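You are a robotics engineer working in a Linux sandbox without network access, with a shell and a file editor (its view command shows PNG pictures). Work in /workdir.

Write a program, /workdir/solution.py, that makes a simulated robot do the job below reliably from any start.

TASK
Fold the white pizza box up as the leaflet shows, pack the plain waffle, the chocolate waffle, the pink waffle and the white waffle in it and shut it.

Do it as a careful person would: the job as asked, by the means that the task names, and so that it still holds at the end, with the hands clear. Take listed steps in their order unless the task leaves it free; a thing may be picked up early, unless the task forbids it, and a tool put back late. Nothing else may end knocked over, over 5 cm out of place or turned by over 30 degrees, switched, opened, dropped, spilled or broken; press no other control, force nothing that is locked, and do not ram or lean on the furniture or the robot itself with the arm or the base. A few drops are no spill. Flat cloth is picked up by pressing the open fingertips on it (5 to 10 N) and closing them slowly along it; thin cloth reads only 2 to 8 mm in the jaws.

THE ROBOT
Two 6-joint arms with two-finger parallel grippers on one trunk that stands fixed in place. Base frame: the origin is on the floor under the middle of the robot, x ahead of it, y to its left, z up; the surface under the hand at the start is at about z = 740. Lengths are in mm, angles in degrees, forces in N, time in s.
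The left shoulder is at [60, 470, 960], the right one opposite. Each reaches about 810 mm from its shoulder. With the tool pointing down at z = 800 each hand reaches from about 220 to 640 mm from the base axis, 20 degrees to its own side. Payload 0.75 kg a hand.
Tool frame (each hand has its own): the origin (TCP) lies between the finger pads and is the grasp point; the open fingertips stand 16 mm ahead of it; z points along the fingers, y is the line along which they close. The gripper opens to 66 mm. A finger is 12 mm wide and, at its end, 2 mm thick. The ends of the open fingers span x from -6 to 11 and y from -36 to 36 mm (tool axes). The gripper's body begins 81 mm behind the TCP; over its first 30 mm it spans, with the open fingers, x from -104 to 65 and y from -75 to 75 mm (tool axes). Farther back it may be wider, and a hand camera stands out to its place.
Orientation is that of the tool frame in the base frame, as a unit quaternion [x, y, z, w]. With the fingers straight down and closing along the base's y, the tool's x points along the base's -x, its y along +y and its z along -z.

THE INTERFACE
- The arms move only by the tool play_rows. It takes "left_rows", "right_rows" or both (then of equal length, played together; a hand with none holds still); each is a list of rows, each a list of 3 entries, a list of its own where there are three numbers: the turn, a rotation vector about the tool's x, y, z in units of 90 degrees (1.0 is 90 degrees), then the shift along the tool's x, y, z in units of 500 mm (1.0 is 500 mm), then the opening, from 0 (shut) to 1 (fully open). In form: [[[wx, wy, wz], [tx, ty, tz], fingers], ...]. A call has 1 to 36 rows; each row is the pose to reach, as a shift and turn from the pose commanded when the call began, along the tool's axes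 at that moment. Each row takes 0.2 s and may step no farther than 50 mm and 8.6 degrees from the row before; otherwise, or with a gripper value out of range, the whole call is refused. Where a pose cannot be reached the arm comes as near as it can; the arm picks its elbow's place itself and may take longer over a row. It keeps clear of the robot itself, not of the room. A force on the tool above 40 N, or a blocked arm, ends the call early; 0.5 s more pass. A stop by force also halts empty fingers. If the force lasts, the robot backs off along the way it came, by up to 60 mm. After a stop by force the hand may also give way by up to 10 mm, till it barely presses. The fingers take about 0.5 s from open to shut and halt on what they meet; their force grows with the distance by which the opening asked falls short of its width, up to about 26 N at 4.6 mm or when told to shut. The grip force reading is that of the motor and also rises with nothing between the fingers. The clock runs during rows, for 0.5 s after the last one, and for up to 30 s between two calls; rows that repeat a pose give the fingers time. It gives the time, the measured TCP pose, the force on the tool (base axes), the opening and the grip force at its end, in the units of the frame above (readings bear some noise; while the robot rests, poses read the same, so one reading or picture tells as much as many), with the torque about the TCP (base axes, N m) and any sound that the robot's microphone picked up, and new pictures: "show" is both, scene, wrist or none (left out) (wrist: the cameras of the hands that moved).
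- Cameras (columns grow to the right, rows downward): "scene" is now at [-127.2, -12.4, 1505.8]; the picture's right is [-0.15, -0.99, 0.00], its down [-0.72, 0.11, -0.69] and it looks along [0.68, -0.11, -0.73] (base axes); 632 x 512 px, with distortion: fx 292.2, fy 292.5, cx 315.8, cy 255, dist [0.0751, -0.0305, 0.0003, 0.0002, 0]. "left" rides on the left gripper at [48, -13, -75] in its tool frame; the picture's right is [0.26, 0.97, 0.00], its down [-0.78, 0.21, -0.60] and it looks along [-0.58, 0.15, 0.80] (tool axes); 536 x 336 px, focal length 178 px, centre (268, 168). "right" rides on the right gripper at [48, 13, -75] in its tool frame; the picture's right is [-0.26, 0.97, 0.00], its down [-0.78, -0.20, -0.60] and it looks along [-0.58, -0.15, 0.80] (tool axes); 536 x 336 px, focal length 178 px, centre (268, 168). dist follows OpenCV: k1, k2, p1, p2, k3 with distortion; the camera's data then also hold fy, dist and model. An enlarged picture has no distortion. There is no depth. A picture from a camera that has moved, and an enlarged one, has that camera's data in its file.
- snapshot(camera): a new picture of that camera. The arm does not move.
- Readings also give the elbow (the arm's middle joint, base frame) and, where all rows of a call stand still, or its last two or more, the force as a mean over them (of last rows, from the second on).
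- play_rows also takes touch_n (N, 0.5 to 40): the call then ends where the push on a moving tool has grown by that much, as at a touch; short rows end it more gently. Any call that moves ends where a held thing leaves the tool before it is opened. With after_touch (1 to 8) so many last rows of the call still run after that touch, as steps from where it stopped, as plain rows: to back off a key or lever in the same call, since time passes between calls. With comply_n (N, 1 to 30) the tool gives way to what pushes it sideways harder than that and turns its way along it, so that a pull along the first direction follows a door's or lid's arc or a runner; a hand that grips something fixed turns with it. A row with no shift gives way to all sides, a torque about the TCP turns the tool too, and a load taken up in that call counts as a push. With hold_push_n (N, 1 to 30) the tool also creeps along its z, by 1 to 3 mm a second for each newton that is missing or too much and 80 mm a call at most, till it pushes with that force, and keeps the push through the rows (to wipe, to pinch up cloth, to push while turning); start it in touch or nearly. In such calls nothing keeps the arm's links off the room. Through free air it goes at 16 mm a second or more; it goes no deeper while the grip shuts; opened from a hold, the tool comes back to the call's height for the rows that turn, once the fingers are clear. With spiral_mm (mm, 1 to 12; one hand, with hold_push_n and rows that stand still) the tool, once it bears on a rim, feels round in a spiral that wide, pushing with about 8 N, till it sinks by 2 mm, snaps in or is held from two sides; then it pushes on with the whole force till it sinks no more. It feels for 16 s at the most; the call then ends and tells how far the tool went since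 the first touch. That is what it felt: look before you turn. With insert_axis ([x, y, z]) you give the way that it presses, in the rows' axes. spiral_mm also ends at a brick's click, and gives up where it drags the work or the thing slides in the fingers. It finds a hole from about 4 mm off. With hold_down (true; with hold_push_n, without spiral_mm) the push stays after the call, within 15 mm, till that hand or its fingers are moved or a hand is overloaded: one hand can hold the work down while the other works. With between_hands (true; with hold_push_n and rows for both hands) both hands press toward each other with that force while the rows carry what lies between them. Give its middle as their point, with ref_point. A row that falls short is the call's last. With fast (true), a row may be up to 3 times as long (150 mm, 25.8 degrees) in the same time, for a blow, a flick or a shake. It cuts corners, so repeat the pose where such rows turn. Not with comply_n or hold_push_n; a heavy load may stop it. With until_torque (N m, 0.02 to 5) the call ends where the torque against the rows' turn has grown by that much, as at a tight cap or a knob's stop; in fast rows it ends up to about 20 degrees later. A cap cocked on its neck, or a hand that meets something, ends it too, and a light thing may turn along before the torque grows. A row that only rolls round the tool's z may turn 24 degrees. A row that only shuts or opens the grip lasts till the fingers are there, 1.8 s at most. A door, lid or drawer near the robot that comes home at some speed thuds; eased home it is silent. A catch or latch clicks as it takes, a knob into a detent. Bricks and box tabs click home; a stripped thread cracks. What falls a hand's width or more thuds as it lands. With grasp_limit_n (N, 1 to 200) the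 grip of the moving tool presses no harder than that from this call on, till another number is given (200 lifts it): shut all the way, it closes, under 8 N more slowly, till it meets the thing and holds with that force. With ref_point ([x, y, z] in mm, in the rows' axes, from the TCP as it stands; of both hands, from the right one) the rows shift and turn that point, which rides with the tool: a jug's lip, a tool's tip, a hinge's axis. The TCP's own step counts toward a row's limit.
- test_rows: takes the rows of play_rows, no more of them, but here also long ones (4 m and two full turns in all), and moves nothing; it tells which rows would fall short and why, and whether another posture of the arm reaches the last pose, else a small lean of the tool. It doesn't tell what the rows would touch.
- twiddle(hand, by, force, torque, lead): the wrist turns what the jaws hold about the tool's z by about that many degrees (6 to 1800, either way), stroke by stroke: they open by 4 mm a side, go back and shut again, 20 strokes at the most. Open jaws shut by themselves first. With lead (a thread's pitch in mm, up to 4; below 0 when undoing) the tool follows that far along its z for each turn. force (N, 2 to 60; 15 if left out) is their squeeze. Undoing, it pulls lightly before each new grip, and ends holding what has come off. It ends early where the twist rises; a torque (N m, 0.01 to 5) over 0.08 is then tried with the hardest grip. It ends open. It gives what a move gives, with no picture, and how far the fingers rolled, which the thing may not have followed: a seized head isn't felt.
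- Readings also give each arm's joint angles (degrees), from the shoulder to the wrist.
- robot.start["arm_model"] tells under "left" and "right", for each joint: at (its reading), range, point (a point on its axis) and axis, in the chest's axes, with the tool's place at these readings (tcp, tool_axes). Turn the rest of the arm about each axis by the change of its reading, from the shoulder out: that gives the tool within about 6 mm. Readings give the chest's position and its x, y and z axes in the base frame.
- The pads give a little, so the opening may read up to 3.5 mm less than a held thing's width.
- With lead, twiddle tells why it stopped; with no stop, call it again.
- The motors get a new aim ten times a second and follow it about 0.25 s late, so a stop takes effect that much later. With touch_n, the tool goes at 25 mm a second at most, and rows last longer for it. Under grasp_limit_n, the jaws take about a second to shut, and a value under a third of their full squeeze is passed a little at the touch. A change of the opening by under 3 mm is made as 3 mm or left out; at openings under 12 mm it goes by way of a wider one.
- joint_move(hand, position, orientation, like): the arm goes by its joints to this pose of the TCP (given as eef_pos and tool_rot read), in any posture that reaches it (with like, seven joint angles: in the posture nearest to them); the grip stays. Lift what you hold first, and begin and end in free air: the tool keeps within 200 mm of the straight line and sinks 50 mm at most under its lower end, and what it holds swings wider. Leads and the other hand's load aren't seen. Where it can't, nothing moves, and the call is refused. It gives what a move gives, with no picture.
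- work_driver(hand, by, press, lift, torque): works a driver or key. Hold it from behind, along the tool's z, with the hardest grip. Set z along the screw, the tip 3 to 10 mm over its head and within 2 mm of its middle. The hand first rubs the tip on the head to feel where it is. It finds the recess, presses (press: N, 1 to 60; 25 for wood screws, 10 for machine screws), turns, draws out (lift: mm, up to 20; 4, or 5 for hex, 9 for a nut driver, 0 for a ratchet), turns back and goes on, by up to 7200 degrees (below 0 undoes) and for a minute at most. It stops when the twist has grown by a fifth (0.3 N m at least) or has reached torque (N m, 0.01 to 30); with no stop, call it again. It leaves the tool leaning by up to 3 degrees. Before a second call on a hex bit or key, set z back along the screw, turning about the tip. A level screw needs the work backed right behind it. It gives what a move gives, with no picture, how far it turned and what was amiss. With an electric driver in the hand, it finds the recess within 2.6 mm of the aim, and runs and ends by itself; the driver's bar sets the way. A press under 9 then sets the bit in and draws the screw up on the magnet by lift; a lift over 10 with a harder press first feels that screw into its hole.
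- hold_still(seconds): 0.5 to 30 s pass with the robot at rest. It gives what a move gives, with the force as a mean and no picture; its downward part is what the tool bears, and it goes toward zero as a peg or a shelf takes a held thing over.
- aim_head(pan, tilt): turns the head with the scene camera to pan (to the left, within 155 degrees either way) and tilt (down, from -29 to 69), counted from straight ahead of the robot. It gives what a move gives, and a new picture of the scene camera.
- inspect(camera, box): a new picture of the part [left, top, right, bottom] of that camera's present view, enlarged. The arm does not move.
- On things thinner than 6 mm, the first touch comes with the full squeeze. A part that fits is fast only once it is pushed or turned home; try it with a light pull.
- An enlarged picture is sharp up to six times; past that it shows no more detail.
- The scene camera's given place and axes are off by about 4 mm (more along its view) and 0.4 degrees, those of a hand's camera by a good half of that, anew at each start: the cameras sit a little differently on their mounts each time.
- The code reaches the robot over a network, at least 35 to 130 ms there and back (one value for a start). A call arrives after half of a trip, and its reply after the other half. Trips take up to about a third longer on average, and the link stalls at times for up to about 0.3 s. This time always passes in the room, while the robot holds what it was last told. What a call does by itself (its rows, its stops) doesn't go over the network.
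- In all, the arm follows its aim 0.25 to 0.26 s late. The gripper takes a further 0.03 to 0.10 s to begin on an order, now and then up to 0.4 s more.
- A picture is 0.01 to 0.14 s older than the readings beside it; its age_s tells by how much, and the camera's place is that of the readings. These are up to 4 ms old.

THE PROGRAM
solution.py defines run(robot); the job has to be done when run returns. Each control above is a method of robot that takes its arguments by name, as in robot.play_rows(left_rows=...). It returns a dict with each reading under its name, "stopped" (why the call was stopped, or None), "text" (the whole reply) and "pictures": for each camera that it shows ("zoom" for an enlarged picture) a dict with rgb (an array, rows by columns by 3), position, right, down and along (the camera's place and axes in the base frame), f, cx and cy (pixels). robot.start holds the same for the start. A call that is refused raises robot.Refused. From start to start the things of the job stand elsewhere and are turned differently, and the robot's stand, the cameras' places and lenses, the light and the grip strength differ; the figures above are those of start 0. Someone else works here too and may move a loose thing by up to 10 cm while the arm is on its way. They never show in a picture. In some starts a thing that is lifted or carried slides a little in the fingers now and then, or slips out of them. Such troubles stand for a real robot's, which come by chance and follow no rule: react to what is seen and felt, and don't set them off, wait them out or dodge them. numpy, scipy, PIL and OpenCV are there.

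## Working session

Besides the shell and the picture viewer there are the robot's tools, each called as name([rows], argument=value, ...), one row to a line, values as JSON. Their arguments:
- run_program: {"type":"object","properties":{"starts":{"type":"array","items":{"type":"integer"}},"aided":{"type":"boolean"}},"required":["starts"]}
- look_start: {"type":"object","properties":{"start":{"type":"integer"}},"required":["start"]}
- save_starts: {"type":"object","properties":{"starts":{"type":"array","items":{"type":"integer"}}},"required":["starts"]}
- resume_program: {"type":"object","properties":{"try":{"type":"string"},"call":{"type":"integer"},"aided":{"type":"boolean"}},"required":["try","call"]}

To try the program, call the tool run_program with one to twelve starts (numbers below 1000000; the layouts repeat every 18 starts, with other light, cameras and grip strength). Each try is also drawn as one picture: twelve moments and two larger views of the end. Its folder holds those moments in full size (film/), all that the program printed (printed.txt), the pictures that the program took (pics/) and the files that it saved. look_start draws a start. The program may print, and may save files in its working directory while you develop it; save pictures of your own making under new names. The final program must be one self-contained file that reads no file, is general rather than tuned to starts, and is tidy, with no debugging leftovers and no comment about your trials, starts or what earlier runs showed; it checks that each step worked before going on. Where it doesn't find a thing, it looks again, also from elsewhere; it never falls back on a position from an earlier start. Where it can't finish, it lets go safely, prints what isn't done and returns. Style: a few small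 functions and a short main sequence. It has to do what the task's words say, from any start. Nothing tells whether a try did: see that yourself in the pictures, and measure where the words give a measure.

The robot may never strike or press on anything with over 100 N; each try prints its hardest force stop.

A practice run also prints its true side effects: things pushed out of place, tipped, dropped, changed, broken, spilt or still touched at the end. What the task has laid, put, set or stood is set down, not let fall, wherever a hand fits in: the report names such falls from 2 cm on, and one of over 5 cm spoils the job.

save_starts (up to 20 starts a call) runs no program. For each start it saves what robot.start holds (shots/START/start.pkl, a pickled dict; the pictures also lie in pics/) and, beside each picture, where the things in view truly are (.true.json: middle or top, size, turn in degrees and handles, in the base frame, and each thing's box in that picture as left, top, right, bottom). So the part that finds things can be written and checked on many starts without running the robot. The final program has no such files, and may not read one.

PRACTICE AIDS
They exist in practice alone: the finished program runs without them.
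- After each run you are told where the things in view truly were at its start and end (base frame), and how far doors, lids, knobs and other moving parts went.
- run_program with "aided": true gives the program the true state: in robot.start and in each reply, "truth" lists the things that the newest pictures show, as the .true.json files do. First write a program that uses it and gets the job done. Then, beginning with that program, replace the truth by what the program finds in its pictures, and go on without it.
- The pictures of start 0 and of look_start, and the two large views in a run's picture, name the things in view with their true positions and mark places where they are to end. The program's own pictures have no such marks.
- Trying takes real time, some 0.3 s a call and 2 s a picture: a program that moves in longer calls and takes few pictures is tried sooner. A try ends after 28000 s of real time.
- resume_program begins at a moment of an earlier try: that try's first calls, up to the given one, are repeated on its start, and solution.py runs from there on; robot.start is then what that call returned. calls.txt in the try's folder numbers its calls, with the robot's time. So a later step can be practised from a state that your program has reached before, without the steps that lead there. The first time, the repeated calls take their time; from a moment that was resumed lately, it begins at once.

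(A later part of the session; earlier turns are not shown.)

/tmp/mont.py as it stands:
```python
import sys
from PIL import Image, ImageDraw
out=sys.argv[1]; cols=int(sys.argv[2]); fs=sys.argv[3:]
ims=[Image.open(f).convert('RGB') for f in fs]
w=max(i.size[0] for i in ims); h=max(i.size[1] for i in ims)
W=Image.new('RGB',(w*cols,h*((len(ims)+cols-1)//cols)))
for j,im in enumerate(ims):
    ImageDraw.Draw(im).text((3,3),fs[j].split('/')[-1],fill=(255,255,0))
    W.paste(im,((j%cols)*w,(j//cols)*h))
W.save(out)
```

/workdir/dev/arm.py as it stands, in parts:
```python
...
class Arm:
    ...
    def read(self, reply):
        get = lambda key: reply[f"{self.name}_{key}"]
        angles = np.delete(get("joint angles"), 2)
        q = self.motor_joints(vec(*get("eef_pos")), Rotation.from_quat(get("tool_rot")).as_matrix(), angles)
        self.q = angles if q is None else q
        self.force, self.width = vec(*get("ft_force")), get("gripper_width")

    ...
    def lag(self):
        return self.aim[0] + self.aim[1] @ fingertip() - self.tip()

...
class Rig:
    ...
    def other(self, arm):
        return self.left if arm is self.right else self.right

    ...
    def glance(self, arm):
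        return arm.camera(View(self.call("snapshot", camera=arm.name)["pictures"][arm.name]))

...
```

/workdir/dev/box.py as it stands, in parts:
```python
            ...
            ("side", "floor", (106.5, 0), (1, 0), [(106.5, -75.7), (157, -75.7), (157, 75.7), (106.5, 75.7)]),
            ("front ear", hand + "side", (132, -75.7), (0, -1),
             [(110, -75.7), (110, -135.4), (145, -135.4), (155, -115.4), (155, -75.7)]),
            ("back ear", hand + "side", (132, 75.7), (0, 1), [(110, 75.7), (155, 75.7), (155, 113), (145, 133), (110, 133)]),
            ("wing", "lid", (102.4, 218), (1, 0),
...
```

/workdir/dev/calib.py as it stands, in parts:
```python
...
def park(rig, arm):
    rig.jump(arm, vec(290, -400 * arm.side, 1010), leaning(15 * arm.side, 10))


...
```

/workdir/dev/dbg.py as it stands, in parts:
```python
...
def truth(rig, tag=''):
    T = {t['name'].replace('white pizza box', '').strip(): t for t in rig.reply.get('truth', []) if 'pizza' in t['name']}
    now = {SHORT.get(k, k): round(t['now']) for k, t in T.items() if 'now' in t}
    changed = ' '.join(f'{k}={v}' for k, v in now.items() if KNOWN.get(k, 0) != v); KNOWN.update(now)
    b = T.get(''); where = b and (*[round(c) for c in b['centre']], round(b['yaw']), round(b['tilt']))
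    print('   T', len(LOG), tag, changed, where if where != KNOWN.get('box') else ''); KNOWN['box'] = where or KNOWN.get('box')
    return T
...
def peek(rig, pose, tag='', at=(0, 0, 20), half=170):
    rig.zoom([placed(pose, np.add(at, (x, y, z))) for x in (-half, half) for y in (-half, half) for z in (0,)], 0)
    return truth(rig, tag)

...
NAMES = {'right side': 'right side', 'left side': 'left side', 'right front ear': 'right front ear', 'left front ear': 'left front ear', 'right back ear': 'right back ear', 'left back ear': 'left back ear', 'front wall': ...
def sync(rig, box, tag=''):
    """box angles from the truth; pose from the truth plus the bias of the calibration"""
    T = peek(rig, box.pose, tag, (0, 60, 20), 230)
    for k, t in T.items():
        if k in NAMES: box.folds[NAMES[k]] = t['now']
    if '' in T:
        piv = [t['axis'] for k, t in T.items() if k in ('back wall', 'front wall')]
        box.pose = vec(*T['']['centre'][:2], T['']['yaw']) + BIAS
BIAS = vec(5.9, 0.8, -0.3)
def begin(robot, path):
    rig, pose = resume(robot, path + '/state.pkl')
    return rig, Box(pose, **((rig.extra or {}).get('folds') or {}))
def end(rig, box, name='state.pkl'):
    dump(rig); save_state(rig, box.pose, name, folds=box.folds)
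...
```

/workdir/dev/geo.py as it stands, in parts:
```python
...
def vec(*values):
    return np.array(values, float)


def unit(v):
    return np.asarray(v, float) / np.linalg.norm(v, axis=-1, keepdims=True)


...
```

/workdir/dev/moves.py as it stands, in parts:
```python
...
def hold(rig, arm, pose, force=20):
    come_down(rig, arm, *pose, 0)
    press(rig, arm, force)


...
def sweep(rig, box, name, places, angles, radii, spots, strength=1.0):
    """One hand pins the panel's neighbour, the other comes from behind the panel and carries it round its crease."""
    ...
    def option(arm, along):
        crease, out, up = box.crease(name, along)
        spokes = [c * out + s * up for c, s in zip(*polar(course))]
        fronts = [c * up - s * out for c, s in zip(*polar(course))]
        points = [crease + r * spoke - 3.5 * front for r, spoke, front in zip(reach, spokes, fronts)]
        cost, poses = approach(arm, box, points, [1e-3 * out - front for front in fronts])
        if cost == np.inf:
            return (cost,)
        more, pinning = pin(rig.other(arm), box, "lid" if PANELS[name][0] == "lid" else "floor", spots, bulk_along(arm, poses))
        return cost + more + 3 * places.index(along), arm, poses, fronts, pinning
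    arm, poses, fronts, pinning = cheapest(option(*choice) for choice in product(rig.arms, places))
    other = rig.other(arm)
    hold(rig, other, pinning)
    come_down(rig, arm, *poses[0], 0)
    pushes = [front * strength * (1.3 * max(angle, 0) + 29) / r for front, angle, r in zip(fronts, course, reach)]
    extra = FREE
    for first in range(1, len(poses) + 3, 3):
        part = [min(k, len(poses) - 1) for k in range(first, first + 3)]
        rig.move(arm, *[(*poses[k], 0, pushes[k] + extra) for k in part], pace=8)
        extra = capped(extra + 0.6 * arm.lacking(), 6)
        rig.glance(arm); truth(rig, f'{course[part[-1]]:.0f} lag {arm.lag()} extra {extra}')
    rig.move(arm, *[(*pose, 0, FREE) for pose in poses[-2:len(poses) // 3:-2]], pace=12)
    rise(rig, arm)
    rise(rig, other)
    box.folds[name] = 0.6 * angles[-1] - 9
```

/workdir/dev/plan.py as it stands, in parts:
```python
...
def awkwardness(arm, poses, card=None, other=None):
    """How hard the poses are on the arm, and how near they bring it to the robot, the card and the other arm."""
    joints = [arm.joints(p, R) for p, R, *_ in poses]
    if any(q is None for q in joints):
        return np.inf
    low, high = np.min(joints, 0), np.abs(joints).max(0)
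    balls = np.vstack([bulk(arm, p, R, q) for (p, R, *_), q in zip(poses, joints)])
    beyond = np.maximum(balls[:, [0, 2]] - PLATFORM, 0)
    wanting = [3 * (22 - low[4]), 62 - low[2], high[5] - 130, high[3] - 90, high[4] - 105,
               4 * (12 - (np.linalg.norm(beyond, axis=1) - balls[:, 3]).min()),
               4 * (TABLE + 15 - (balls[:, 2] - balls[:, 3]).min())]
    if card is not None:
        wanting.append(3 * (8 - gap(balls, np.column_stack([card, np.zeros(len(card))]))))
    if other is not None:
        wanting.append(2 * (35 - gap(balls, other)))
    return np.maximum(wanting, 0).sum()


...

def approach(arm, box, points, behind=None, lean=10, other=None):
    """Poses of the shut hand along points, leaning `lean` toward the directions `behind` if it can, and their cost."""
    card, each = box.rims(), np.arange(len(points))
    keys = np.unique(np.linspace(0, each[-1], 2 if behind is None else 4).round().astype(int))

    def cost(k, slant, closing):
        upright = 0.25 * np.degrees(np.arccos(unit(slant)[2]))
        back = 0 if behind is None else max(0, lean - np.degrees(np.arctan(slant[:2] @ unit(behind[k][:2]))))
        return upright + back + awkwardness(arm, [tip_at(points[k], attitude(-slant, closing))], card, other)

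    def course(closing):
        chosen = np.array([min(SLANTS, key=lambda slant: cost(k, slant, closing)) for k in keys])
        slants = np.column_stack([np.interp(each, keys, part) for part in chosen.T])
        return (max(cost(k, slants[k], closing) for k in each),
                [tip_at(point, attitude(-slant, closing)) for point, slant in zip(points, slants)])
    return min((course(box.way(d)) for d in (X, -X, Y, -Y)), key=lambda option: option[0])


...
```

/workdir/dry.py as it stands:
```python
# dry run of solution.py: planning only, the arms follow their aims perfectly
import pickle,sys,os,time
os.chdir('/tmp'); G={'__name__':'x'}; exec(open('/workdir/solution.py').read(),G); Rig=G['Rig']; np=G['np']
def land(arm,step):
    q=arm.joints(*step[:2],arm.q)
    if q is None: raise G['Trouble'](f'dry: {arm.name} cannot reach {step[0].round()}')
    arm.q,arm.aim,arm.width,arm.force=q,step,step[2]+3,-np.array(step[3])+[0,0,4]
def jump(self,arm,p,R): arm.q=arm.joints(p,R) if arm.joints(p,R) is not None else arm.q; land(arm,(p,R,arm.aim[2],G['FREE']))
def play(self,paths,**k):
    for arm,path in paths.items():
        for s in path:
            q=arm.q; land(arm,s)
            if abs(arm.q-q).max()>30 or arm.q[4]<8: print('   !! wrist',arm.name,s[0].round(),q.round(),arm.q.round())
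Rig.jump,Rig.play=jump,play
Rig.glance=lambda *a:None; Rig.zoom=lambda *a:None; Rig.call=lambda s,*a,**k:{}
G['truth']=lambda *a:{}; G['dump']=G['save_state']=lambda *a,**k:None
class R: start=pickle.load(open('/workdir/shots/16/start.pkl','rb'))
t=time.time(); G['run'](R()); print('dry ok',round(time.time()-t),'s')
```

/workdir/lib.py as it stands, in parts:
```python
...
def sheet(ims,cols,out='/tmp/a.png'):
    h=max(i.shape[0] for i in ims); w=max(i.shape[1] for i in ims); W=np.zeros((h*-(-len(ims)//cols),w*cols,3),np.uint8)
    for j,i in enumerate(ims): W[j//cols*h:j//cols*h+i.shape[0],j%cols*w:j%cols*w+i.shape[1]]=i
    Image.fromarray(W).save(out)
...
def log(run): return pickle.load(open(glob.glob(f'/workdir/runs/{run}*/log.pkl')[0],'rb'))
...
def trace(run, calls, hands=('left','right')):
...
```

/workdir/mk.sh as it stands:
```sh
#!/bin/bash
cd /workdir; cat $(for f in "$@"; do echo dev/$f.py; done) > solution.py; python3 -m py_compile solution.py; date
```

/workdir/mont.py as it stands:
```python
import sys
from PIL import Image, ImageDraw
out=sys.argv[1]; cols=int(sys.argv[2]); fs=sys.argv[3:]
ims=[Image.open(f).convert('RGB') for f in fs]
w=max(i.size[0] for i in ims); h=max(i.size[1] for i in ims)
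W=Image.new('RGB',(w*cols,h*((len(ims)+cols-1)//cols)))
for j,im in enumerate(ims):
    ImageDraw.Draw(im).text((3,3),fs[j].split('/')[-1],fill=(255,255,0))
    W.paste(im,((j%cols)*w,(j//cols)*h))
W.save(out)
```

View /tmp/a.png

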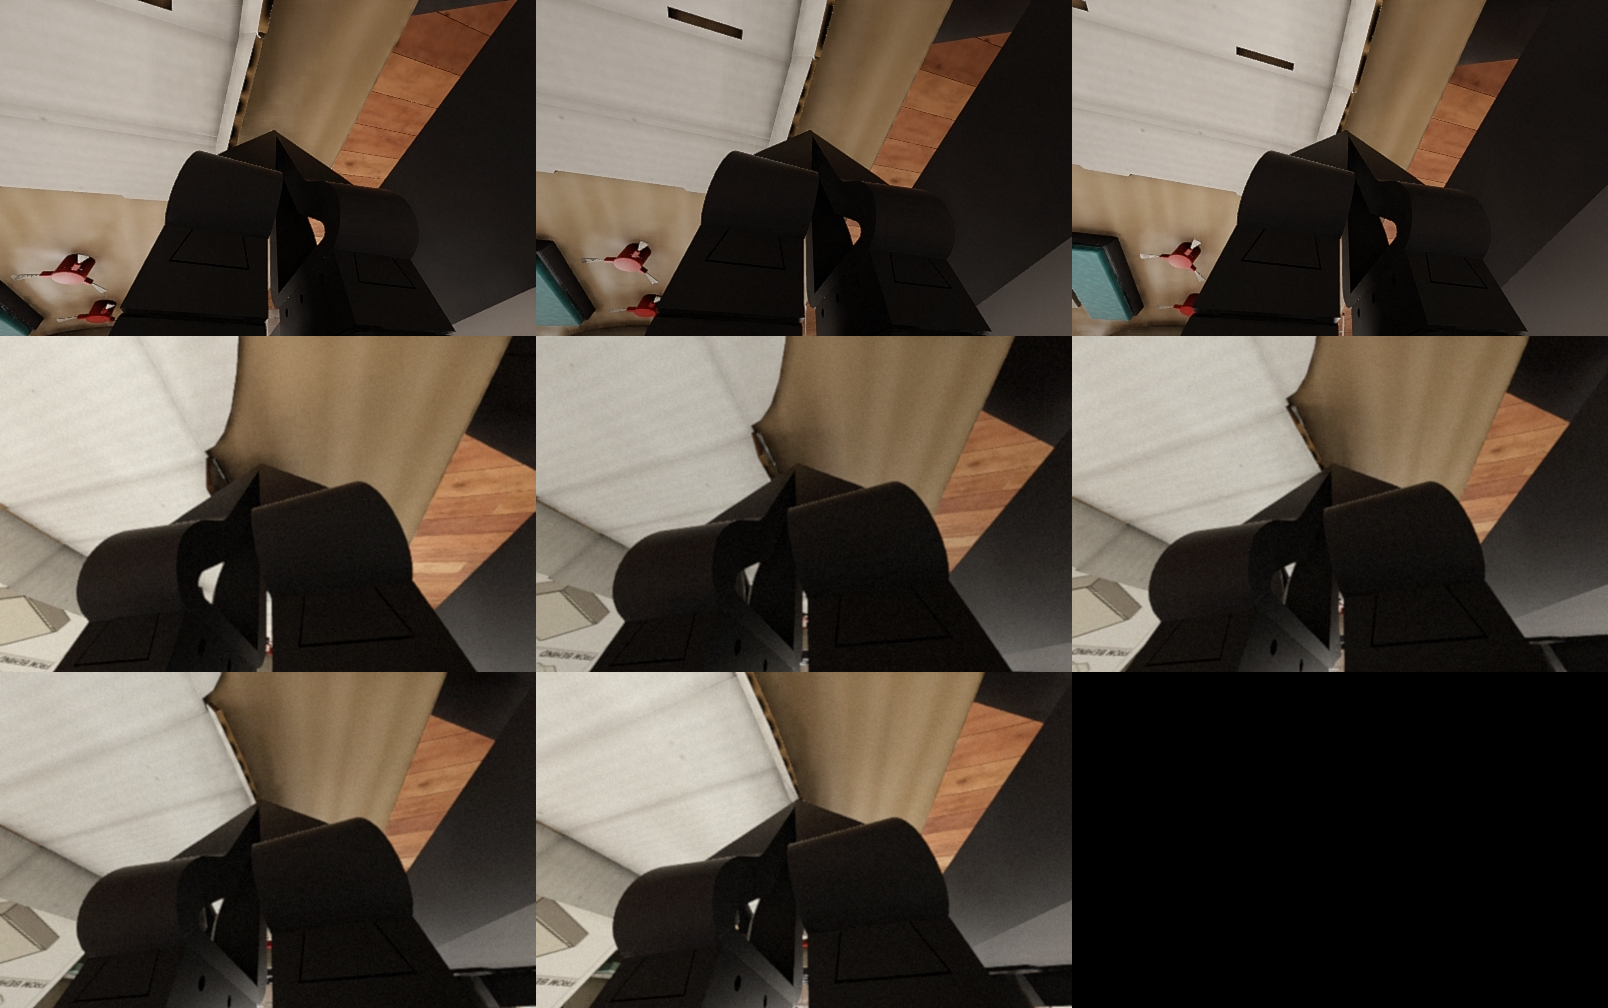

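```bash
cd /workdir; python3 - <<'E'
s=open('dev/dbg.py').read()
old=s[s.index("def sync("):s.index("BIAS = ")]
new='''def sync(rig, box, tag=''):
    """box angles from the truth; pose from the truth plus the bias of the calibration"""
    for at, half in (((0, 0, 20), 140), ((0, 200, 20), 110)):
        T = peek(rig, box.pose, tag, at, half)
        for k, t in T.items():
            if k in NAMES: box.folds[NAMES[k]] = t['now']
        if '' in T: box.pose = vec(*T['']['centre'][:2], T['']['yaw']) + BIAS
        if box.folds['back'] + box.folds['flap'] + box.folds['left wing'] + box.folds['right wing'] < 3: break
'''
s=s.replace(old,new); open('dev/dbg.py','w').write(s)
E
cat > dev/e14.py <<'E'


def run(robot):
    rig, box = begin(robot, '027_start16', 's0.pkl')
    F, K = rig.left, rig.right
    box.folds.update({'left side': 76, 'right side': 73})
    try:
        for side, s in (('right ', 1), ('left ', -1)):
            for ear, e in (('front ear', -1), ('back ear', 1)):
                sweep(rig, box, side + ear, [0], (-15, 90, 172), (42, 42, 42), [(0, -30 * e), (-s * 40, -30 * e), (0, -60 * e), (-s * 40, -60 * e)], 0.33)
                park(rig, F); park(rig, K); sync(rig, box)
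            if s > 0: end(rig, box, 's0.pkl')
    finally:
        end(rig, box)
E
sed -i "s/^def begin(robot, path):/def begin(robot, path, name='state.pkl'):/; s#resume(robot, path + '/state.pkl')#resume(robot, path + '/' + name)#" dev/dbg.py
./mk.sh geo cam blank arm calib box plan moves dbg e14; python3 dry.py
```

```text
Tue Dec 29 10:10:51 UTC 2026
   costs [25, 999]
   costs [164, 14]
   costs [14, 999]
   costs [90, 38]
dry ok 4 s
```

resume_program(try="027_start16", call=152, aided=true)

```text
start 16: the program ran to its end; ended at 373 s after 128 calls; force stops 1, the hardest at 43 N; side effects: none; picture: runs/028_start16/film.png
truly, at the start (base frame, mm): white pizza box middle [408.0, 100.0, 741.0], turned 178.0 degrees; plain waffle middle [346.0, -306.0, 760.0], turned -92.0 degrees; white pizza box inside top [408.0, 98.0, 743.0], turned 178.0 degrees; chocolate waffle middle [430.0, -314.0, 760.0], turned -99.0 degrees; pink waffle middle [513.0, -322.0, 760.0], turned -93.0 degrees; white waffle middle [597.0, -330.0, 760.0], turned -97.0 degrees; power valve middle [350.0, -453.0, 792.0], turned -90.0 degrees; power valve middle [415.0, -453.0, 792.0], turned -90.0 degrees; power valve middle [480.0, -453.0, 792.0], turned -90.0 degrees; waffle board middle [472.0, -318.0, 745.0], turned -95.0 degrees; rectifier valve middle [415.0, -518.0, 792.0], turned -90.0 degrees; small valve middle [260.0, -445.0, 778.0], turned -90.0 degrees; white pizza box back wall middle [404.0, -4.0, 741.0], turned to -0.0 degrees (shut 90.0, open 0.0); white pizza box right back ear middle [273.0, 2.0, 741.0], turned to 0.0 degrees (shut 90.0, open 0.0); white pizza box right side middle [277.0, 105.0, 741.0], turned to 0.0 degrees (shut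 90.0, open 0.0); small valve middle [350.0, -518.0, 778.0], turned -90.0 degrees
truly, at the end (base frame, mm): white pizza box middle [428.0, 72.0, 742.0], turned 175.0 degrees; plain waffle middle [346.0, -306.0, 760.0], turned -92.0 degrees; white pizza box inside top [428.0, 71.0, 743.0], turned 175.0 degrees; chocolate waffle middle [430.0, -314.0, 760.0], turned -99.0 degrees; pink waffle middle [513.0, -322.0, 760.0], turned -93.0 degrees; white waffle middle [597.0, -330.0, 760.0], turned -97.0 degrees; power valve middle [350.0, -453.0, 792.0], turned -90.0 degrees; small valve middle [260.0, -445.0, 778.0], turned -90.0 degrees; wheel unit middle [282.0, 436.0, 769.0], turned -90.0 degrees; small valve middle [260.0, -495.0, 778.0], turned -90.0 degrees; power valve middle [415.0, -453.0, 792.0], turned -90.0 degrees; ball castor middle [282.0, 368.0, 753.0], turned -90.0 degrees; small valve middle [350.0, -518.0, 778.0], turned -90.0 degrees; wheel unit middle [282.0, 506.0, 769.0], turned -90.0 degrees; small valve middle [260.0, -545.0, 778.0], turned -90.0 degrees; rectifier valve middle [415.0, -518.0, 792.0], turned -90.0 degrees
truly, parts that move: white pizza box back wall turns from 90 (shut) to 0 (open) degrees: -0 at the start, -0 to 1.4 on the way, 0 at the end; white pizza box right back ear turns from 90 (shut) to 0 (open) degrees: 0 at the start, -0.2 to 167.9 on the way, 91.3 at the end; white pizza box right side turns from 90 (shut) to 0 (open) degrees: 0 at the start, 0 to 92.2 on the way, 63 at the end; white pizza box right front ear turns from 90 (shut) to 0 (open) degrees: -0.3 at the start, -0.3 to 7.4 on the way, 1.3 at the end; white pizza box front wall turns from 90 (shut) to 0 (open) degrees: 0 at the start, -5.4 to 0 on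 the way, 0 at the end; white pizza box wall top turns from 90 (shut) to 0 (open) degrees: 0 at the start, 0 to 1.9 on the way, 0.2 at the end; white pizza box inner wall turns from 90 (shut) to 0 (open) degrees: 0 at the start, 0 to 2.1 on the way, 1.3 at the end; white pizza box left side turns from 90 (shut) to 0 (open) degrees: 75.8 at the start, 64.5 to 115.1 on the way, 64.5 at the end
174, 0)
   T 22 149 lag [-0.7  0.9 -1.9] extra [ 0.7 -0.9 -5.9] Rs=68 (422, 71, 742, 177, 0)
   T 24 172 lag [ 0.3  1.5 -1.2] extra [ 0.8 -0.6 -5.9] Rs=64 (423, 69, 742, 178, 0)
   T 26 172 lag [ 0.6  1.4 -1.2] extra [ 0.9 -0.4 -5.9]  
   T 32   (428, 71, 742, 175, 0)
   costs [95, 12]
   T 42 8 lag [ 2.6 -0.   1.3] extra [0.6 0.1 0.4] RBe=9 Rs=83 (428, 72, 741, 175, 0)
   T 44 32 lag [1.7 1.2 1.7] extra [1.3 0.8 0.6] RBe=24 Rs=92 
   T 46 55 lag [-2.2 -2.1 -3.7] extra [ 0.8  0.3 -0.7] RBe=56 Rs=91 
   T 48 78 lag [-0.4  0.1 -0.5] extra [ 0.8  0.5 -1. ] RBe=80 Rs=92 
   T 50 102 lag [ 0.3 -0.2  0.3] extra [ 0.7  0.2 -0.7] RBe=114 
   T 52 125 lag [ 0.   0.2 -0.9] extra [ 1.2  1.1 -1.6] RBe=133 Rs=82 
   T 54 149 lag [ 0.9 -1.4  0.1] extra [ 0.8 -0.2 -0.8] RBe=148 Rs=68 
   T 56 172 lag [2.  1.5 2.8] extra [ 1.4  0.4 -0.2] RBe=168 Rs=63 
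   T 58 172 lag [ 0.6 -0.3  1.4] extra [ 1.  -0.7  1. ] RBe=166 
   T 64   (427, 73, 742, 175, 0)
STATE s0.pkl at call 216
   costs [34, 999]
   T 74 8 lag [ -7.4   1.9 -14. ] extra [ 0.6 -0.8 -5.9] LFe=6 RBe=91 Ls=83 (428, 74, 741, 175, 0)
   T 76 32 lag [-2.5 -3.9  0.9] extra [-0.6 -1.  -5. ] LFe=14 bw=1 top=1 fw=-2 Ls=106 iw=1 (428, 74, 742, 175, 1)
   T 78 55 lag [-10.2 -13.5   4. ] extra [-5.9 -0.8 -0.4] top=2 fw=-4 Ls=112 iw=2 (428, 74, 743, 175, 1)
   T 80 78 lag [-15.2 -25.9   3. ] extra [-5.4 -2.5  0.8] fw=-5 Ls=115 
   T 82 102 lag [17.  20.1  0.6] extra [-2.4  0.8  1.3] bw=0 LFe=0 Ls=77 fw=0 top=0 iw=1 LBe=-1 (428, 73, 741, 175, 0)
   T 84 125 lag [ 2.3  3.3 -1.4] extra [-1.4  0.8  0.3] Ls=76 
   T 86 149 lag [ 0.4  2.4 -3.4] extra [-0.2  0.4 -1.7]  
   T 88 172 lag [-1.2 -3.6  3.1] extra [-1.3  0.4 -0.1]  
   T 90 172 lag [-0.2 -2.5  3.4] extra [-2.2  0.8  1.7]  
   T 96   (428, 73, 742, 175, 0)
   costs [195, 34]
   T 106 8 lag [-2.   2.   0.2] extra [-0.6  0.1  0.3] LBe=14 Ls=79 (428, 72, 741, 175, 0)
   T 108 32 lag [-0.2  1.2 -0.1] extra [ 0.4  1.2 -0.6] LBe=37 Ls=81 
   T 110 55 lag [ 0.2 -1.6 -0.6] extra [-0.4  0.2 -0.1] LBe=61 Ls=82 
   T 112 78 lag [ 0.8 -0.6 -0.9] extra [ 0.6  1.  -1.1] LBe=84 Ls=78 
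   T 114 102 lag [ 0.7 -1.   0.8] extra [-0.3 -0.2 -0. ] LBe=106 Ls=73 
   T 116 125 lag [0.7 1.5 2.6] extra [0.2 0.4 0.3] LBe=124 Ls=71 
   T 118 149 lag [-1.   0.6 -1.4] extra [ 1.   1.5 -0.7] LBe=145 Ls=67 
   T 120 172 lag [-1.2  0.7 -0.6] extra [ 0.7  1.5 -0.8] LBe=166 Ls=64 
   T 122 172 lag [-2.   0.7 -0.6] extra [-0.7  0.4 -0.1] LBe=167 
   T 128   (428, 72, 742, 175, 0)
STATE state.pkl at call 280
```

```bash
cd /workdir; head -c 900 runs/028_start16/printed.txt; python3 - <<'E'
exec(open('/workdir/lib.py').read())
L=log('028')
ims=[]
for i in (10,12,14,74,76,78):
    r=L[i-1][2]; 
    if 'pictures' in r and r['pictures']: ims.append(list(r['pictures'].values())[0]['rgb'][:400,:560])
    else: print('no pic',i,L[i-1][0])
for i in (64,128): ims.append(L[i-1][2]['pictures']['zoom']['rgb'][80:416,40:576])
sheet(ims,3)
trace('028',[8,9,11,13,72,73,75],['left'])
E
```

```text
   costs [25, 999]
   STOP 8 stopped in row 4 (left hand): the force on the tool passed its limit at 43 N (the readings are from after the stop); the commanded pose is now the measured one
   T 10 8 lag [-1.6  1.6 -4.2] extra [ 0.9 -0.7 -5.9] RFe=7 Rs=92 Ls=76 (383, 118, 742, 179, 0)
   T 12 32 lag [-1.8  0.9 -2. ] extra [ 0.6 -0.7 -5.9] Rs=91 (392, 114, 742, 175, 0)
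   T 14 55 lag [-0.7  1.1 -1.4] extra [ 0.6 -0.6 -5.9] RFe=5 Rs=88 Ls=75 (402, 106, 742, 173, 0)
   T 16 78 lag [-1.6  0.7 -2.2] extra [ 0.6 -0.9 -5.9] RFe=3 Rs=87 (409, 97, 742, 172, 0)
   T 18 102 lag [-1.1  1.1 -1.7] extra [ 0.5 -0.8 -5.9] RFe=2 Rs=84 (414, 91, 742, 171, 0)
   T 20 125 lag [-0.5  1.  -2. ] extra [ 0.7 -0.9 -5.9] RFe=1 Rs=77 (419, 79, 742, 174, 0)
   T 22 149 lag [-0.7  0.9 -1.9] extra [ 0.7 -0.9 -5.9] Rs=68 (422, 71, 742, 177, 0)
   T 24 172 lag [ 0.3  1.5 -1.2] extra [ 0.8 -0.6 -5.9] Rs=64 (423, 69, 742,8 play_ left tip [249.9 238.  771.6] err [0. 0. 0.] F [-2.   1.4  2.7] w 0.0 q [ 59.  27. 114. -15.  64. -23.]
9 play_ left tip [277.7 236.6 770.9] err [ 1.5 -1.4  4.2] F [ 2.  -4.2 -2.5] w 0.0 q [ 51.  21. 120. -10.  50. -33.]
11 play_ left tip [293.6 232.6 773.5] err [ 1.8 -0.8  2. ] F [ 2.6 -2.6  0.1] w 0.0 q [ 45.  18. 124.   1.  39. -49.]
13 play_ left tip [305.2 221.7 776.8] err [ 0.6 -1.   1.4] F [-4.6  3.3  3.3] w 0.0 q [ 41.  17. 125.  15.  34. -65.]
72 play_ left tip [579.  177.4 776.6] err [ 9.   0.6 13.6] F [ 2.1  0.9 11.1] w 0.0 q [ 28.  50.  65.   4.  52. 111.]
73 play_ left tip [560.8 179.  780.9] err [ 6.9 -1.7 13.9] F [ 7.7 -3.4  4.8] w 0.0 q [ 28.  48.  67.   6.  56. 109.]
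75 play_ left tip [539.6 181.8 769.9] err [ 2.4  3.9 -0.9] F [ 1.5  1.2 -2.5] w 0.0 q [ 28.  49.  67.   7.  60. 109.]
```

View /tmp/a.png

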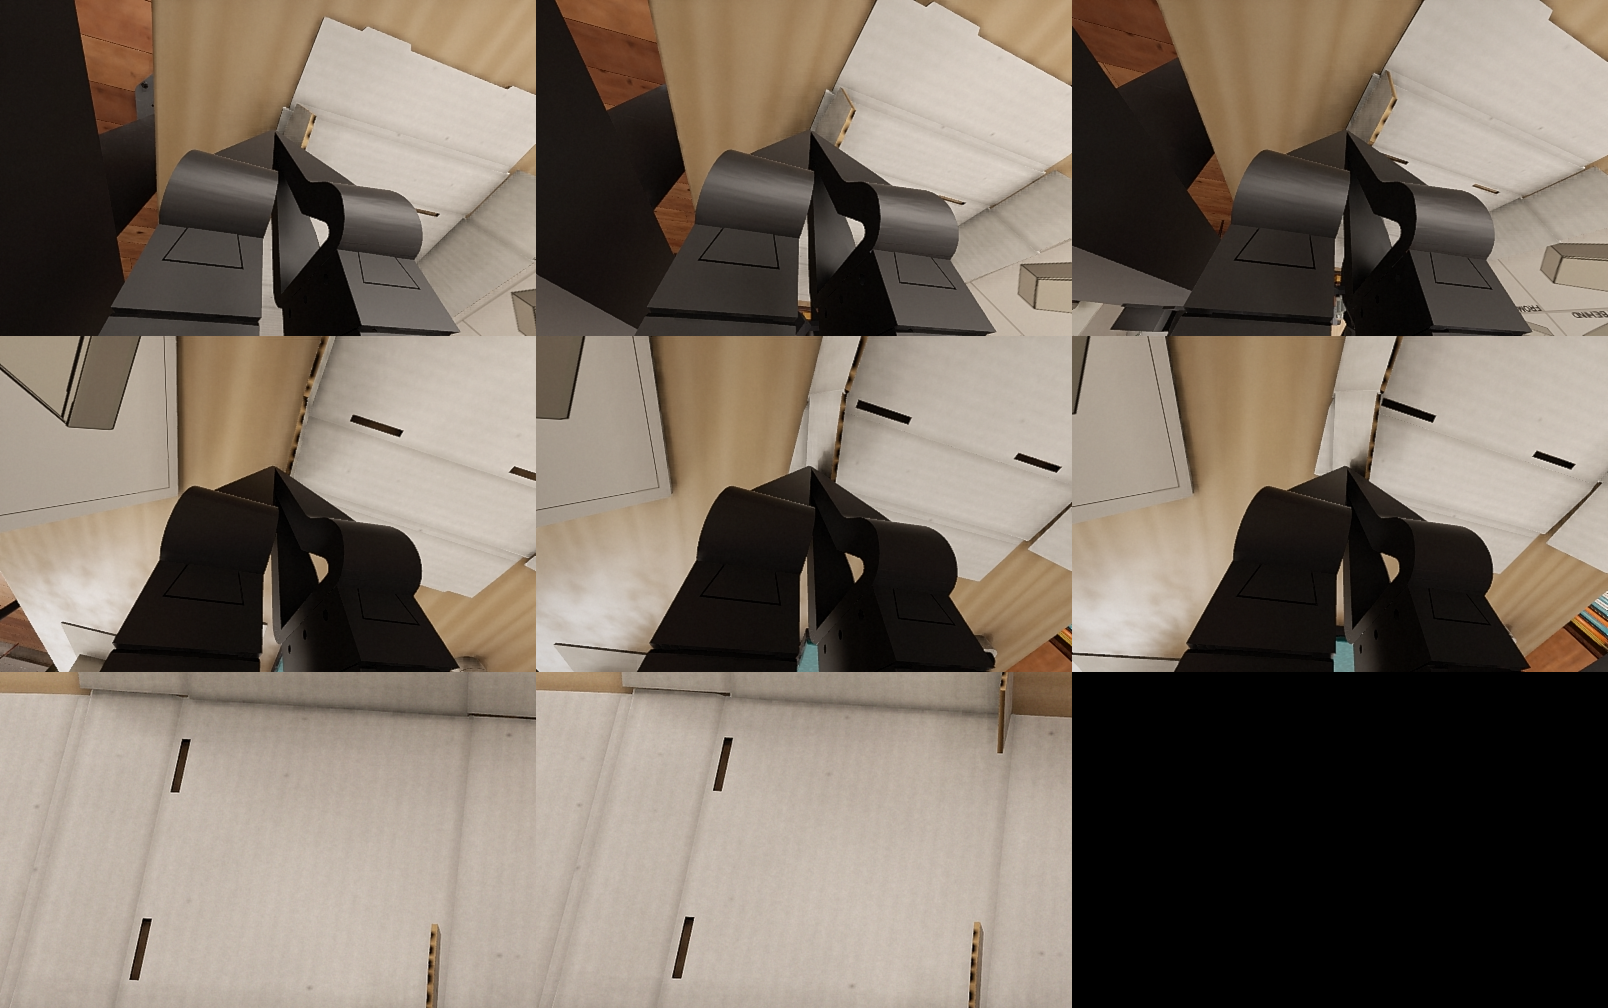

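```bash
cd /workdir
python3 - <<'E'
s=open('dev/box.py').read()
s=s.replace("(132, -75.7), (0, -1)","(125, -75.7), (0, -1)").replace("(132, 75.7), (0, 1)","(125, 75.7), (0, 1)")
open('dev/box.py','w').write(s)
s=open('dev/plan.py').read()
s=s.replace("4 * (12 - (np.linalg","6 * (18 - (np.linalg")
s=s.replace("behind=None, lean=10, other=None","behind=None, other=None").replace("leaning `lean` toward the directions `behind` if it can","leaning by the vectors `behind` (degrees) if it can")
s=s.replace("max(0, lean - np.degrees(np.arctan(slant[:2] @ unit(behind[k][:2]))))","sum(max(0, np.linalg.norm(b) - np.degrees(np.arctan(slant @ unit(b))))\n                                           for b in behind[k] if b.any())")
open('dev/plan.py','w').write(s)
s=open('dev/moves.py').read()
s=s.replace("""        cost, poses = approach(arm, box, points, [1e-3 * out - front for front in fronts])
""","""        level = lambda v: unit(v * (1, 1, 0) + 1e-3 * out)
        behind = [[10 * level(-front), level(spoke) * np.interp(angle, (30, 90), (25, 0)) * ("ear" in name)]
                  for angle, spoke, front in zip(course, spokes, fronts)]
        cost, poses = approach(arm, box, points, behind)
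""")
s=s.replace("""        rig.glance(arm); truth(rig, f'{course[part[-1]]:.0f} lag {arm.lag()} extra {extra}')
""","""        if first % 6 == 4: rig.glance(arm); truth(rig, f'{course[part[-1]]:.0f} lag {arm.lag().round()}')
""")
s=s.replace("""    other = rig.other(arm)
    hold(""","""    other = rig.other(arm)
    print('   leans', [(np.degrees(np.arctan2(-R[:2, 2], -R[2, 2]))).round() for p, R in poses[::6]], poses[0][1][:, 0])
    hold(""")
open('dev/moves.py','w').write(s)
E
cat > dev/e14.py <<'E'


def run(robot):
    rig, box = begin(robot, '027_start16', 's0.pkl')
    F, K = rig.left, rig.right
    box.folds.update({'left side': 76, 'right side': 73})
    try:
        for ear, e in (('back ear', 1), ('front ear', -1)):
            for side, s in (('right ', 1), ('left ', -1)):
                sweep(rig, box, side + ear, [0], (-26, 90, 165), (47, 45, 44), [(0, -30 * e), (-s * 40, -30 * e), (0, -60 * e), (-s * 40, -60 * e)], 0.4)
                park(rig, F); park(rig, K); sync(rig, box)
            if e > 0: end(rig, box, 's0.pkl')
    finally:
        end(rig, box)
E
./mk.sh geo cam blank arm calib box plan moves dbg e14; python3 dry.py
```

```text
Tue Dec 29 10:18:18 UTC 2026
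   costs [249, 50]
   leans [array([ 11., -33.]), array([  3., -33.]), array([  0., -23.]), array([  3., -14.]), array([ 11., -22.])] [-0.  -0.8 -0.5]
   costs [181, 48]
   leans [array([-11., -33.]), array([ -3., -33.]), array([ -6., -33.]), array([-14., -36.]), array([-22., -44.])] [0.  0.8 0.5]
   costs [50, 999]
   leans [array([0., 0.]), array([ 0., 26.]), array([ 0., 23.]), array([3., 8.]), array([11.,  0.])] [-1.  0.  0.]
   costs [25, 999]
   leans [array([22., 22.]), array([ 6., 30.]), array([ 0., 23.]), array([-3., 11.]), array([-11.,  11.])] [-0.  -0.9  0.4]
dry ok 4 s
```

resume_program(try="027_start16", call=152, aided=true)

```text
start 16: the program ran to its end; ended at 373 s after 108 calls; force stops 1, the hardest at 43 N; side effects: none; picture: runs/029_start16/film.png
truly, at the start (base frame, mm): white pizza box middle [408.0, 100.0, 741.0], turned 178.0 degrees; plain waffle middle [346.0, -306.0, 760.0], turned -92.0 degrees; white pizza box inside top [408.0, 98.0, 743.0], turned 178.0 degrees; chocolate waffle middle [430.0, -314.0, 760.0], turned -99.0 degrees; pink waffle middle [513.0, -322.0, 760.0], turned -93.0 degrees; white waffle middle [597.0, -330.0, 760.0], turned -97.0 degrees; power valve middle [350.0, -453.0, 792.0], turned -90.0 degrees; power valve middle [415.0, -453.0, 792.0], turned -90.0 degrees; power valve middle [480.0, -453.0, 792.0], turned -90.0 degrees; waffle board middle [472.0, -318.0, 745.0], turned -95.0 degrees; rectifier valve middle [415.0, -518.0, 792.0], turned -90.0 degrees; small valve middle [260.0, -445.0, 778.0], turned -90.0 degrees; white pizza box back wall middle [404.0, -4.0, 741.0], turned to -0.0 degrees (shut 90.0, open 0.0); white pizza box right back ear middle [273.0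, 2.0, 741.0], turned to 0.0 degrees (shut 90.0, open 0.0); white pizza box right side middle [277.0, 105.0, 741.0], turned to 0.0 degrees (shut 90.0, open 0.0); small valve middle [350.0, -518.0, 778.0], turned -90.0 degrees
truly, at the end (base frame, mm): white pizza box middle [431.0, 60.0, 742.0], turned 172.0 degrees; plain waffle middle [346.0, -306.0, 760.0], turned -92.0 degrees; white pizza box inside top [431.0, 58.0, 743.0], turned 172.0 degrees; chocolate waffle middle [430.0, -314.0, 760.0], turned -99.0 degrees; pink waffle middle [513.0, -322.0, 760.0], turned -93.0 degrees; white waffle middle [597.0, -330.0, 760.0], turned -97.0 degrees; power valve middle [350.0, -453.0, 792.0], turned -90.0 degrees; small valve middle [260.0, -445.0, 778.0], turned -90.0 degrees; small valve middle [260.0, -495.0, 778.0], turned -90.0 degrees; wheel unit middle [282.0, 436.0, 769.0], turned -90.0 degrees; power valve middle [415.0, -453.0, 792.0], turned -90.0 degrees; ball castor middle [282.0, 368.0, 753.0], turned -90.0 degrees; small valve middle [350.0, -518.0, 778.0], turned -90.0 degrees; wheel unit middle [282.0, 506.0, 769.0], turned -90.0 degrees; small valve middle [260.0, -545.0, 778.0], turned -90.0 degrees; rectifier valve middle [415.0, -518.0, 792.0], turned -90.0 degrees
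truly, parts that move: white pizza box back wall turns from 90 (shut) to 0 (open) degrees: -0 at the start, -0 to -0 on the way, -0 at the end; white pizza box right back ear turns from 90 (shut) to 0 (open) degrees: 0 at the start, -0.2 to 166.7 on the way, 89.7 at the end; white pizza box right side turns from 90 (shut) to 0 (open) degrees: 0 at the start, 0 to 92 on the way, 63.5 at the end; white pizza box front wall turns from 90 (shut) to 0 (open) degrees: -0 at the start, -0 to 0.1 on the way, 0 at the end; white pizza box wall top turns from 90 (shut) to 0 (open) degrees: 0 at the start, 0 to 0 on the way, 0 at the end; white pizza box left side turns from 90 (shut) to 0 (open) degrees: 75.6 at the start, 57.7 to 92 on the way, 66.3 at the end; white pizza box left front ear turns from 90 (shut) to 0 (open) degrees: -0.5 at the start, -4.9 to 164.7 on the way, 89.5 at the end; white pizza box right front ear turns from 90 (shut) to 0 (open) degrees: -0.3 at the start, -4.5 to 12.4 on the way, 3.4 at the end
   costs [249, 50]
   leans [array([ 11., -33.]), array([  3., -33.]), array([  0., -23.]), array([  3., -14.]), array([ 11., -22.])] [-0.  -0.8 -0.5]
   T 11 22 lag [-1. -1. -0.] RBe=31 Ls=76 Rs=81 (381, 119, 741, 179, 0)
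   T 14 70 lag [-1.  1. -1.] RBe=72 Rs=82 
   T 17 117 lag [ 2. -2.  0.] RBe=129 Rs=80 
   T 20 165 lag [4. 2. 3.] RBe=167 Rs=66 
   T 27   (381, 119, 742, 179, 0)
   costs [184, 44]
   leans [array([-11., -33.]), array([ -3., -33.]), array([ -6., -33.]), array([-14., -36.]), array([-22., -44.])] [0.  0.8 0.5]
   T 38 22 lag [0. 1. 1.] LBe=27 Ls=84 (381, 119, 741, 179, 0)
   T 41 70 lag [ 1. -0. -0.] LBe=74 Ls=80 
   T 44 117 lag [-2.  0. -1.] LBe=119 Ls=72 RBe=90 
   T 47 165 lag [-2.  2.  1.] LBe=163 Ls=68 
   T 54   (381, 119, 742, 179, 0)
STATE s0.pkl at call 206
   costs [46, 999]
   leans [array([0., 0.]), array([ 0., 26.]), array([ 0., 23.]), array([3., 8.]), array([11.,  0.])] [-1.  0.  0.]
   T 65 22 lag [11.  0.  1.] RFe=-4 LBe=88 Rs=50 (401, 106, 741, 170, 0)
   STOP 66 stopped in row 3 (left hand): the force on the tool passed its limit at 43 N (the readings are from after the stop); the commanded pose is now the measured one
   T 68 70 lag [-6. -4. -1.] RFe=12 Rs=92 (407, 103, 742, 168, 0)
   T 71 117 lag [-1. -0. -0.] RFe=4 Rs=79 (422, 76, 741, 169, 0)
   T 74 165 lag [2. 0. 0.] Rs=63 (428, 59, 742, 174, 0)
   T 81   (431, 61, 742, 172, 0)
   costs [54, 999]
   leans [array([-11.,  33.]), array([-3., 25.]), array([-6., 17.]), array([-11.,  14.]), array([-11.,  22.])] [-0.1 -0.8  0.5]
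   T 92 22 lag [-2. -6.  2.] LFe=20 Ls=92 Rs=64 (431, 60, 741, 172, 0)
   T 95 70 lag [2. 2. 1.] LFe=75 Ls=85 
   T 98 117 lag [0. 1. 1.] LFe=123 Ls=74 
   T 101 165 lag [-1. -1.  0.] LFe=163 Ls=66 
   T 108   (431, 60, 742, 172, 0)
STATE state.pkl at call 260
```

```bash
cd /workdir; python3 - <<'E'
exec(open('/workdir/lib.py').read())
trace('029',range(55,70))
E
ls runs/029_start16/film; python3 mont.py /tmp/a.png 2 $(ls runs/029_start16/film/0[6-8]*) $(ls runs/029_start16/pics/*left.png | head -1)
```

```text
55 joint left tip [292.1 398.4 996.2] err [ 2.  -1.6  1.2] F [ 3.8 -1.8  0.8] w 0.0 q [ 19. -27. 125.  -3.  75.   4.]
55 joint right tip [385.6  89.3 831.4] err [-0.6 -0.5  7.5] F [-3.9 -4.8  1.5] w 0.0 q [51. 45. 72. 51. 36. 21.]
56 play_ left tip [291.6 398.5 996. ] err [ 1.5 -1.5  1. ] F [ 2.9 -1.6  0.4] w 0.0 q [ 19. -27. 125.  -3.  75.   4.]
56 play_ right tip [386.4  89.8 751.8] err [ 0.2  0.  -0.1] F [-3.3 -4.7  3.5] w 0.0 q [51. 55. 71. 61. 31. 10.]
57 play_ left tip [291.5 398.6 995.8] err [ 1.4 -1.4  0.8] F [ 2.9 -1.9  0.6] w 0.0 q [ 19. -27. 125.  -3.  75.   4.]
57 play_ right tip [386.2  89.9 745.1] err [-0.   0.   1.1] F [-3.  -4.3  3.9] w 0.0 q [51. 55. 71. 63. 31.  8.]
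58 play_ left tip [291.4 398.6 995.8] err [ 1.3 -1.4  0.8] F [ 2.6 -0.8  0.6] w 0.0 q [ 19. -27. 125.  -3.  75.   4.]
58 play_ right tip [386.4  89.4 743.1] err [ 0.2 -0.4 -0.8] F [ 3.4  5.1 10.6] w 0.0 q [51. 56. 71. 62. 31.  8.]
59 play_ left tip [291.3 398.7 995.7] err [ 1.2 -1.3  0.7] F [ 2.7 -0.3 -0.5] w 0.0 q [ 19. -27. 125.  -3.  75.   4.]
59 play_ right tip [386.3  89.1 743. ] err [ 0.  -0.6 -0.9] F [ 3.8  5.9 18.5] w 0.0 q [51. 56. 71. 62. 31.  9.]
60 joint left tip [256.2 239.3 835.7] err [1.2 0.1 3.5] F [0.6 1.1 1.7] w 0.0 q [ 49.   5. 127.  -2.  51.  47.]
60 joint right tip [386.3  89.1 742.9] err [ 0.  -0.6 -1. ] F [ 3.1  4.9 20.1] w 0.0 q [51. 56. 71. 62. 31.  9.]
61 play_ left tip [240.9 241.6 758.7] err [-13.8   2.1  -1.6] F [-10.5   1.1  12.5] w 0.0 q [ 51.  17. 131.  -1.  37.  47.]
61 play_ right tip [388.3  87.  742.8] err [ 2.  -2.7 -1. ] F [ 0.1  0.  22.2] w 0.0 q [51. 56. 71. 61. 31.  9.]
62 play_ left tip [242.5 242.2 750.1] err [-12.1   2.6  -2.3] F [-12.3   6.1   9.5] w 0.0 q [ 51.  19. 130.  -1.  36.  47.]
62 play_ right tip [390.9  84.6 742.7] err [ 4.5 -5.1 -1.1] F [ 3.6  2.5 22.6] w 0.0 q [50. 55. 71. 62. 31.  9.]
63 play_ left tip [258.5 242.6 756.9] err [-13.9  -2.2  -0.8] F [-6.5 -2.2  4.1] w 0.0 q [ 41.  16. 136.  26.  27.  11.]
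63 play_ right tip [394.2  82.1 743. ] err [ 7.8 -7.7 -0.8] F [ 2.1 -1.2 22.1] w 0.0 q [50. 55. 71. 61. 31.  9.]
64 play_ left tip [279.9 241.7 762.2] err [-10.7  -0.4  -1.1] F [-12.9   4.1  15.1] w 0.0 q [ 31.  17. 138.  60.  29. -30.]
64 play_ right tip [400.   77.7 742.7] err [ 13.5 -12.   -1.1] F [ 2.3 -2.3 23.6] w 0.0 q [49. 55. 72. 61. 31.  9.]
66 play_ left tip [297.1 235.7 770.1] err [0. 0. 0.] F [ 0.1 -1.1  0.9] w 0.0 q [ 27.  18. 137.  70.  34. -43.]
66 play_ right tip [402.7  76.  743.3] err [ 16.1 -13.8  -0.5] F [-1.7 -4.1  4.4] w 0.0 q [49. 55. 72. 61. 31.  9.]
67 play_ left tip [322.4 220.  772.6] err [5.6 3.8 1.3] F [-4.   4.8  2.8] w 0.0 q [ 33.  19. 128.  43.  31.  -9.]
67 play_ right tip [403.2  75.8 743.5] err [ 16.7 -13.9  -0.3] F [-0.5 -2.   2. ] w 0.0 q [49. 55. 71. 61. 31.  9.]
69 play_ left tip [320.  197.  772.8] err [ 0.1 -0.7  0.3] F [-4.1  3.   1.5] w 0.0 q [ 40.  21. 121.  21.  34.  19.]
69 play_ right tip [404.8  75.3 743.6] err [ 18.3 -14.4  -0.1] F [-0.8 -1.2  1. ] w 0.0 q [49. 55. 71. 60. 31.  9.]
00_222s.png
01_235s.png
02_247s.png
03_262s.png
04_276s.png
05_292s.png
06_292s.png
07_309s.png
08_327s.png
09_346s.png
10_364s.png
11_373s.png
```

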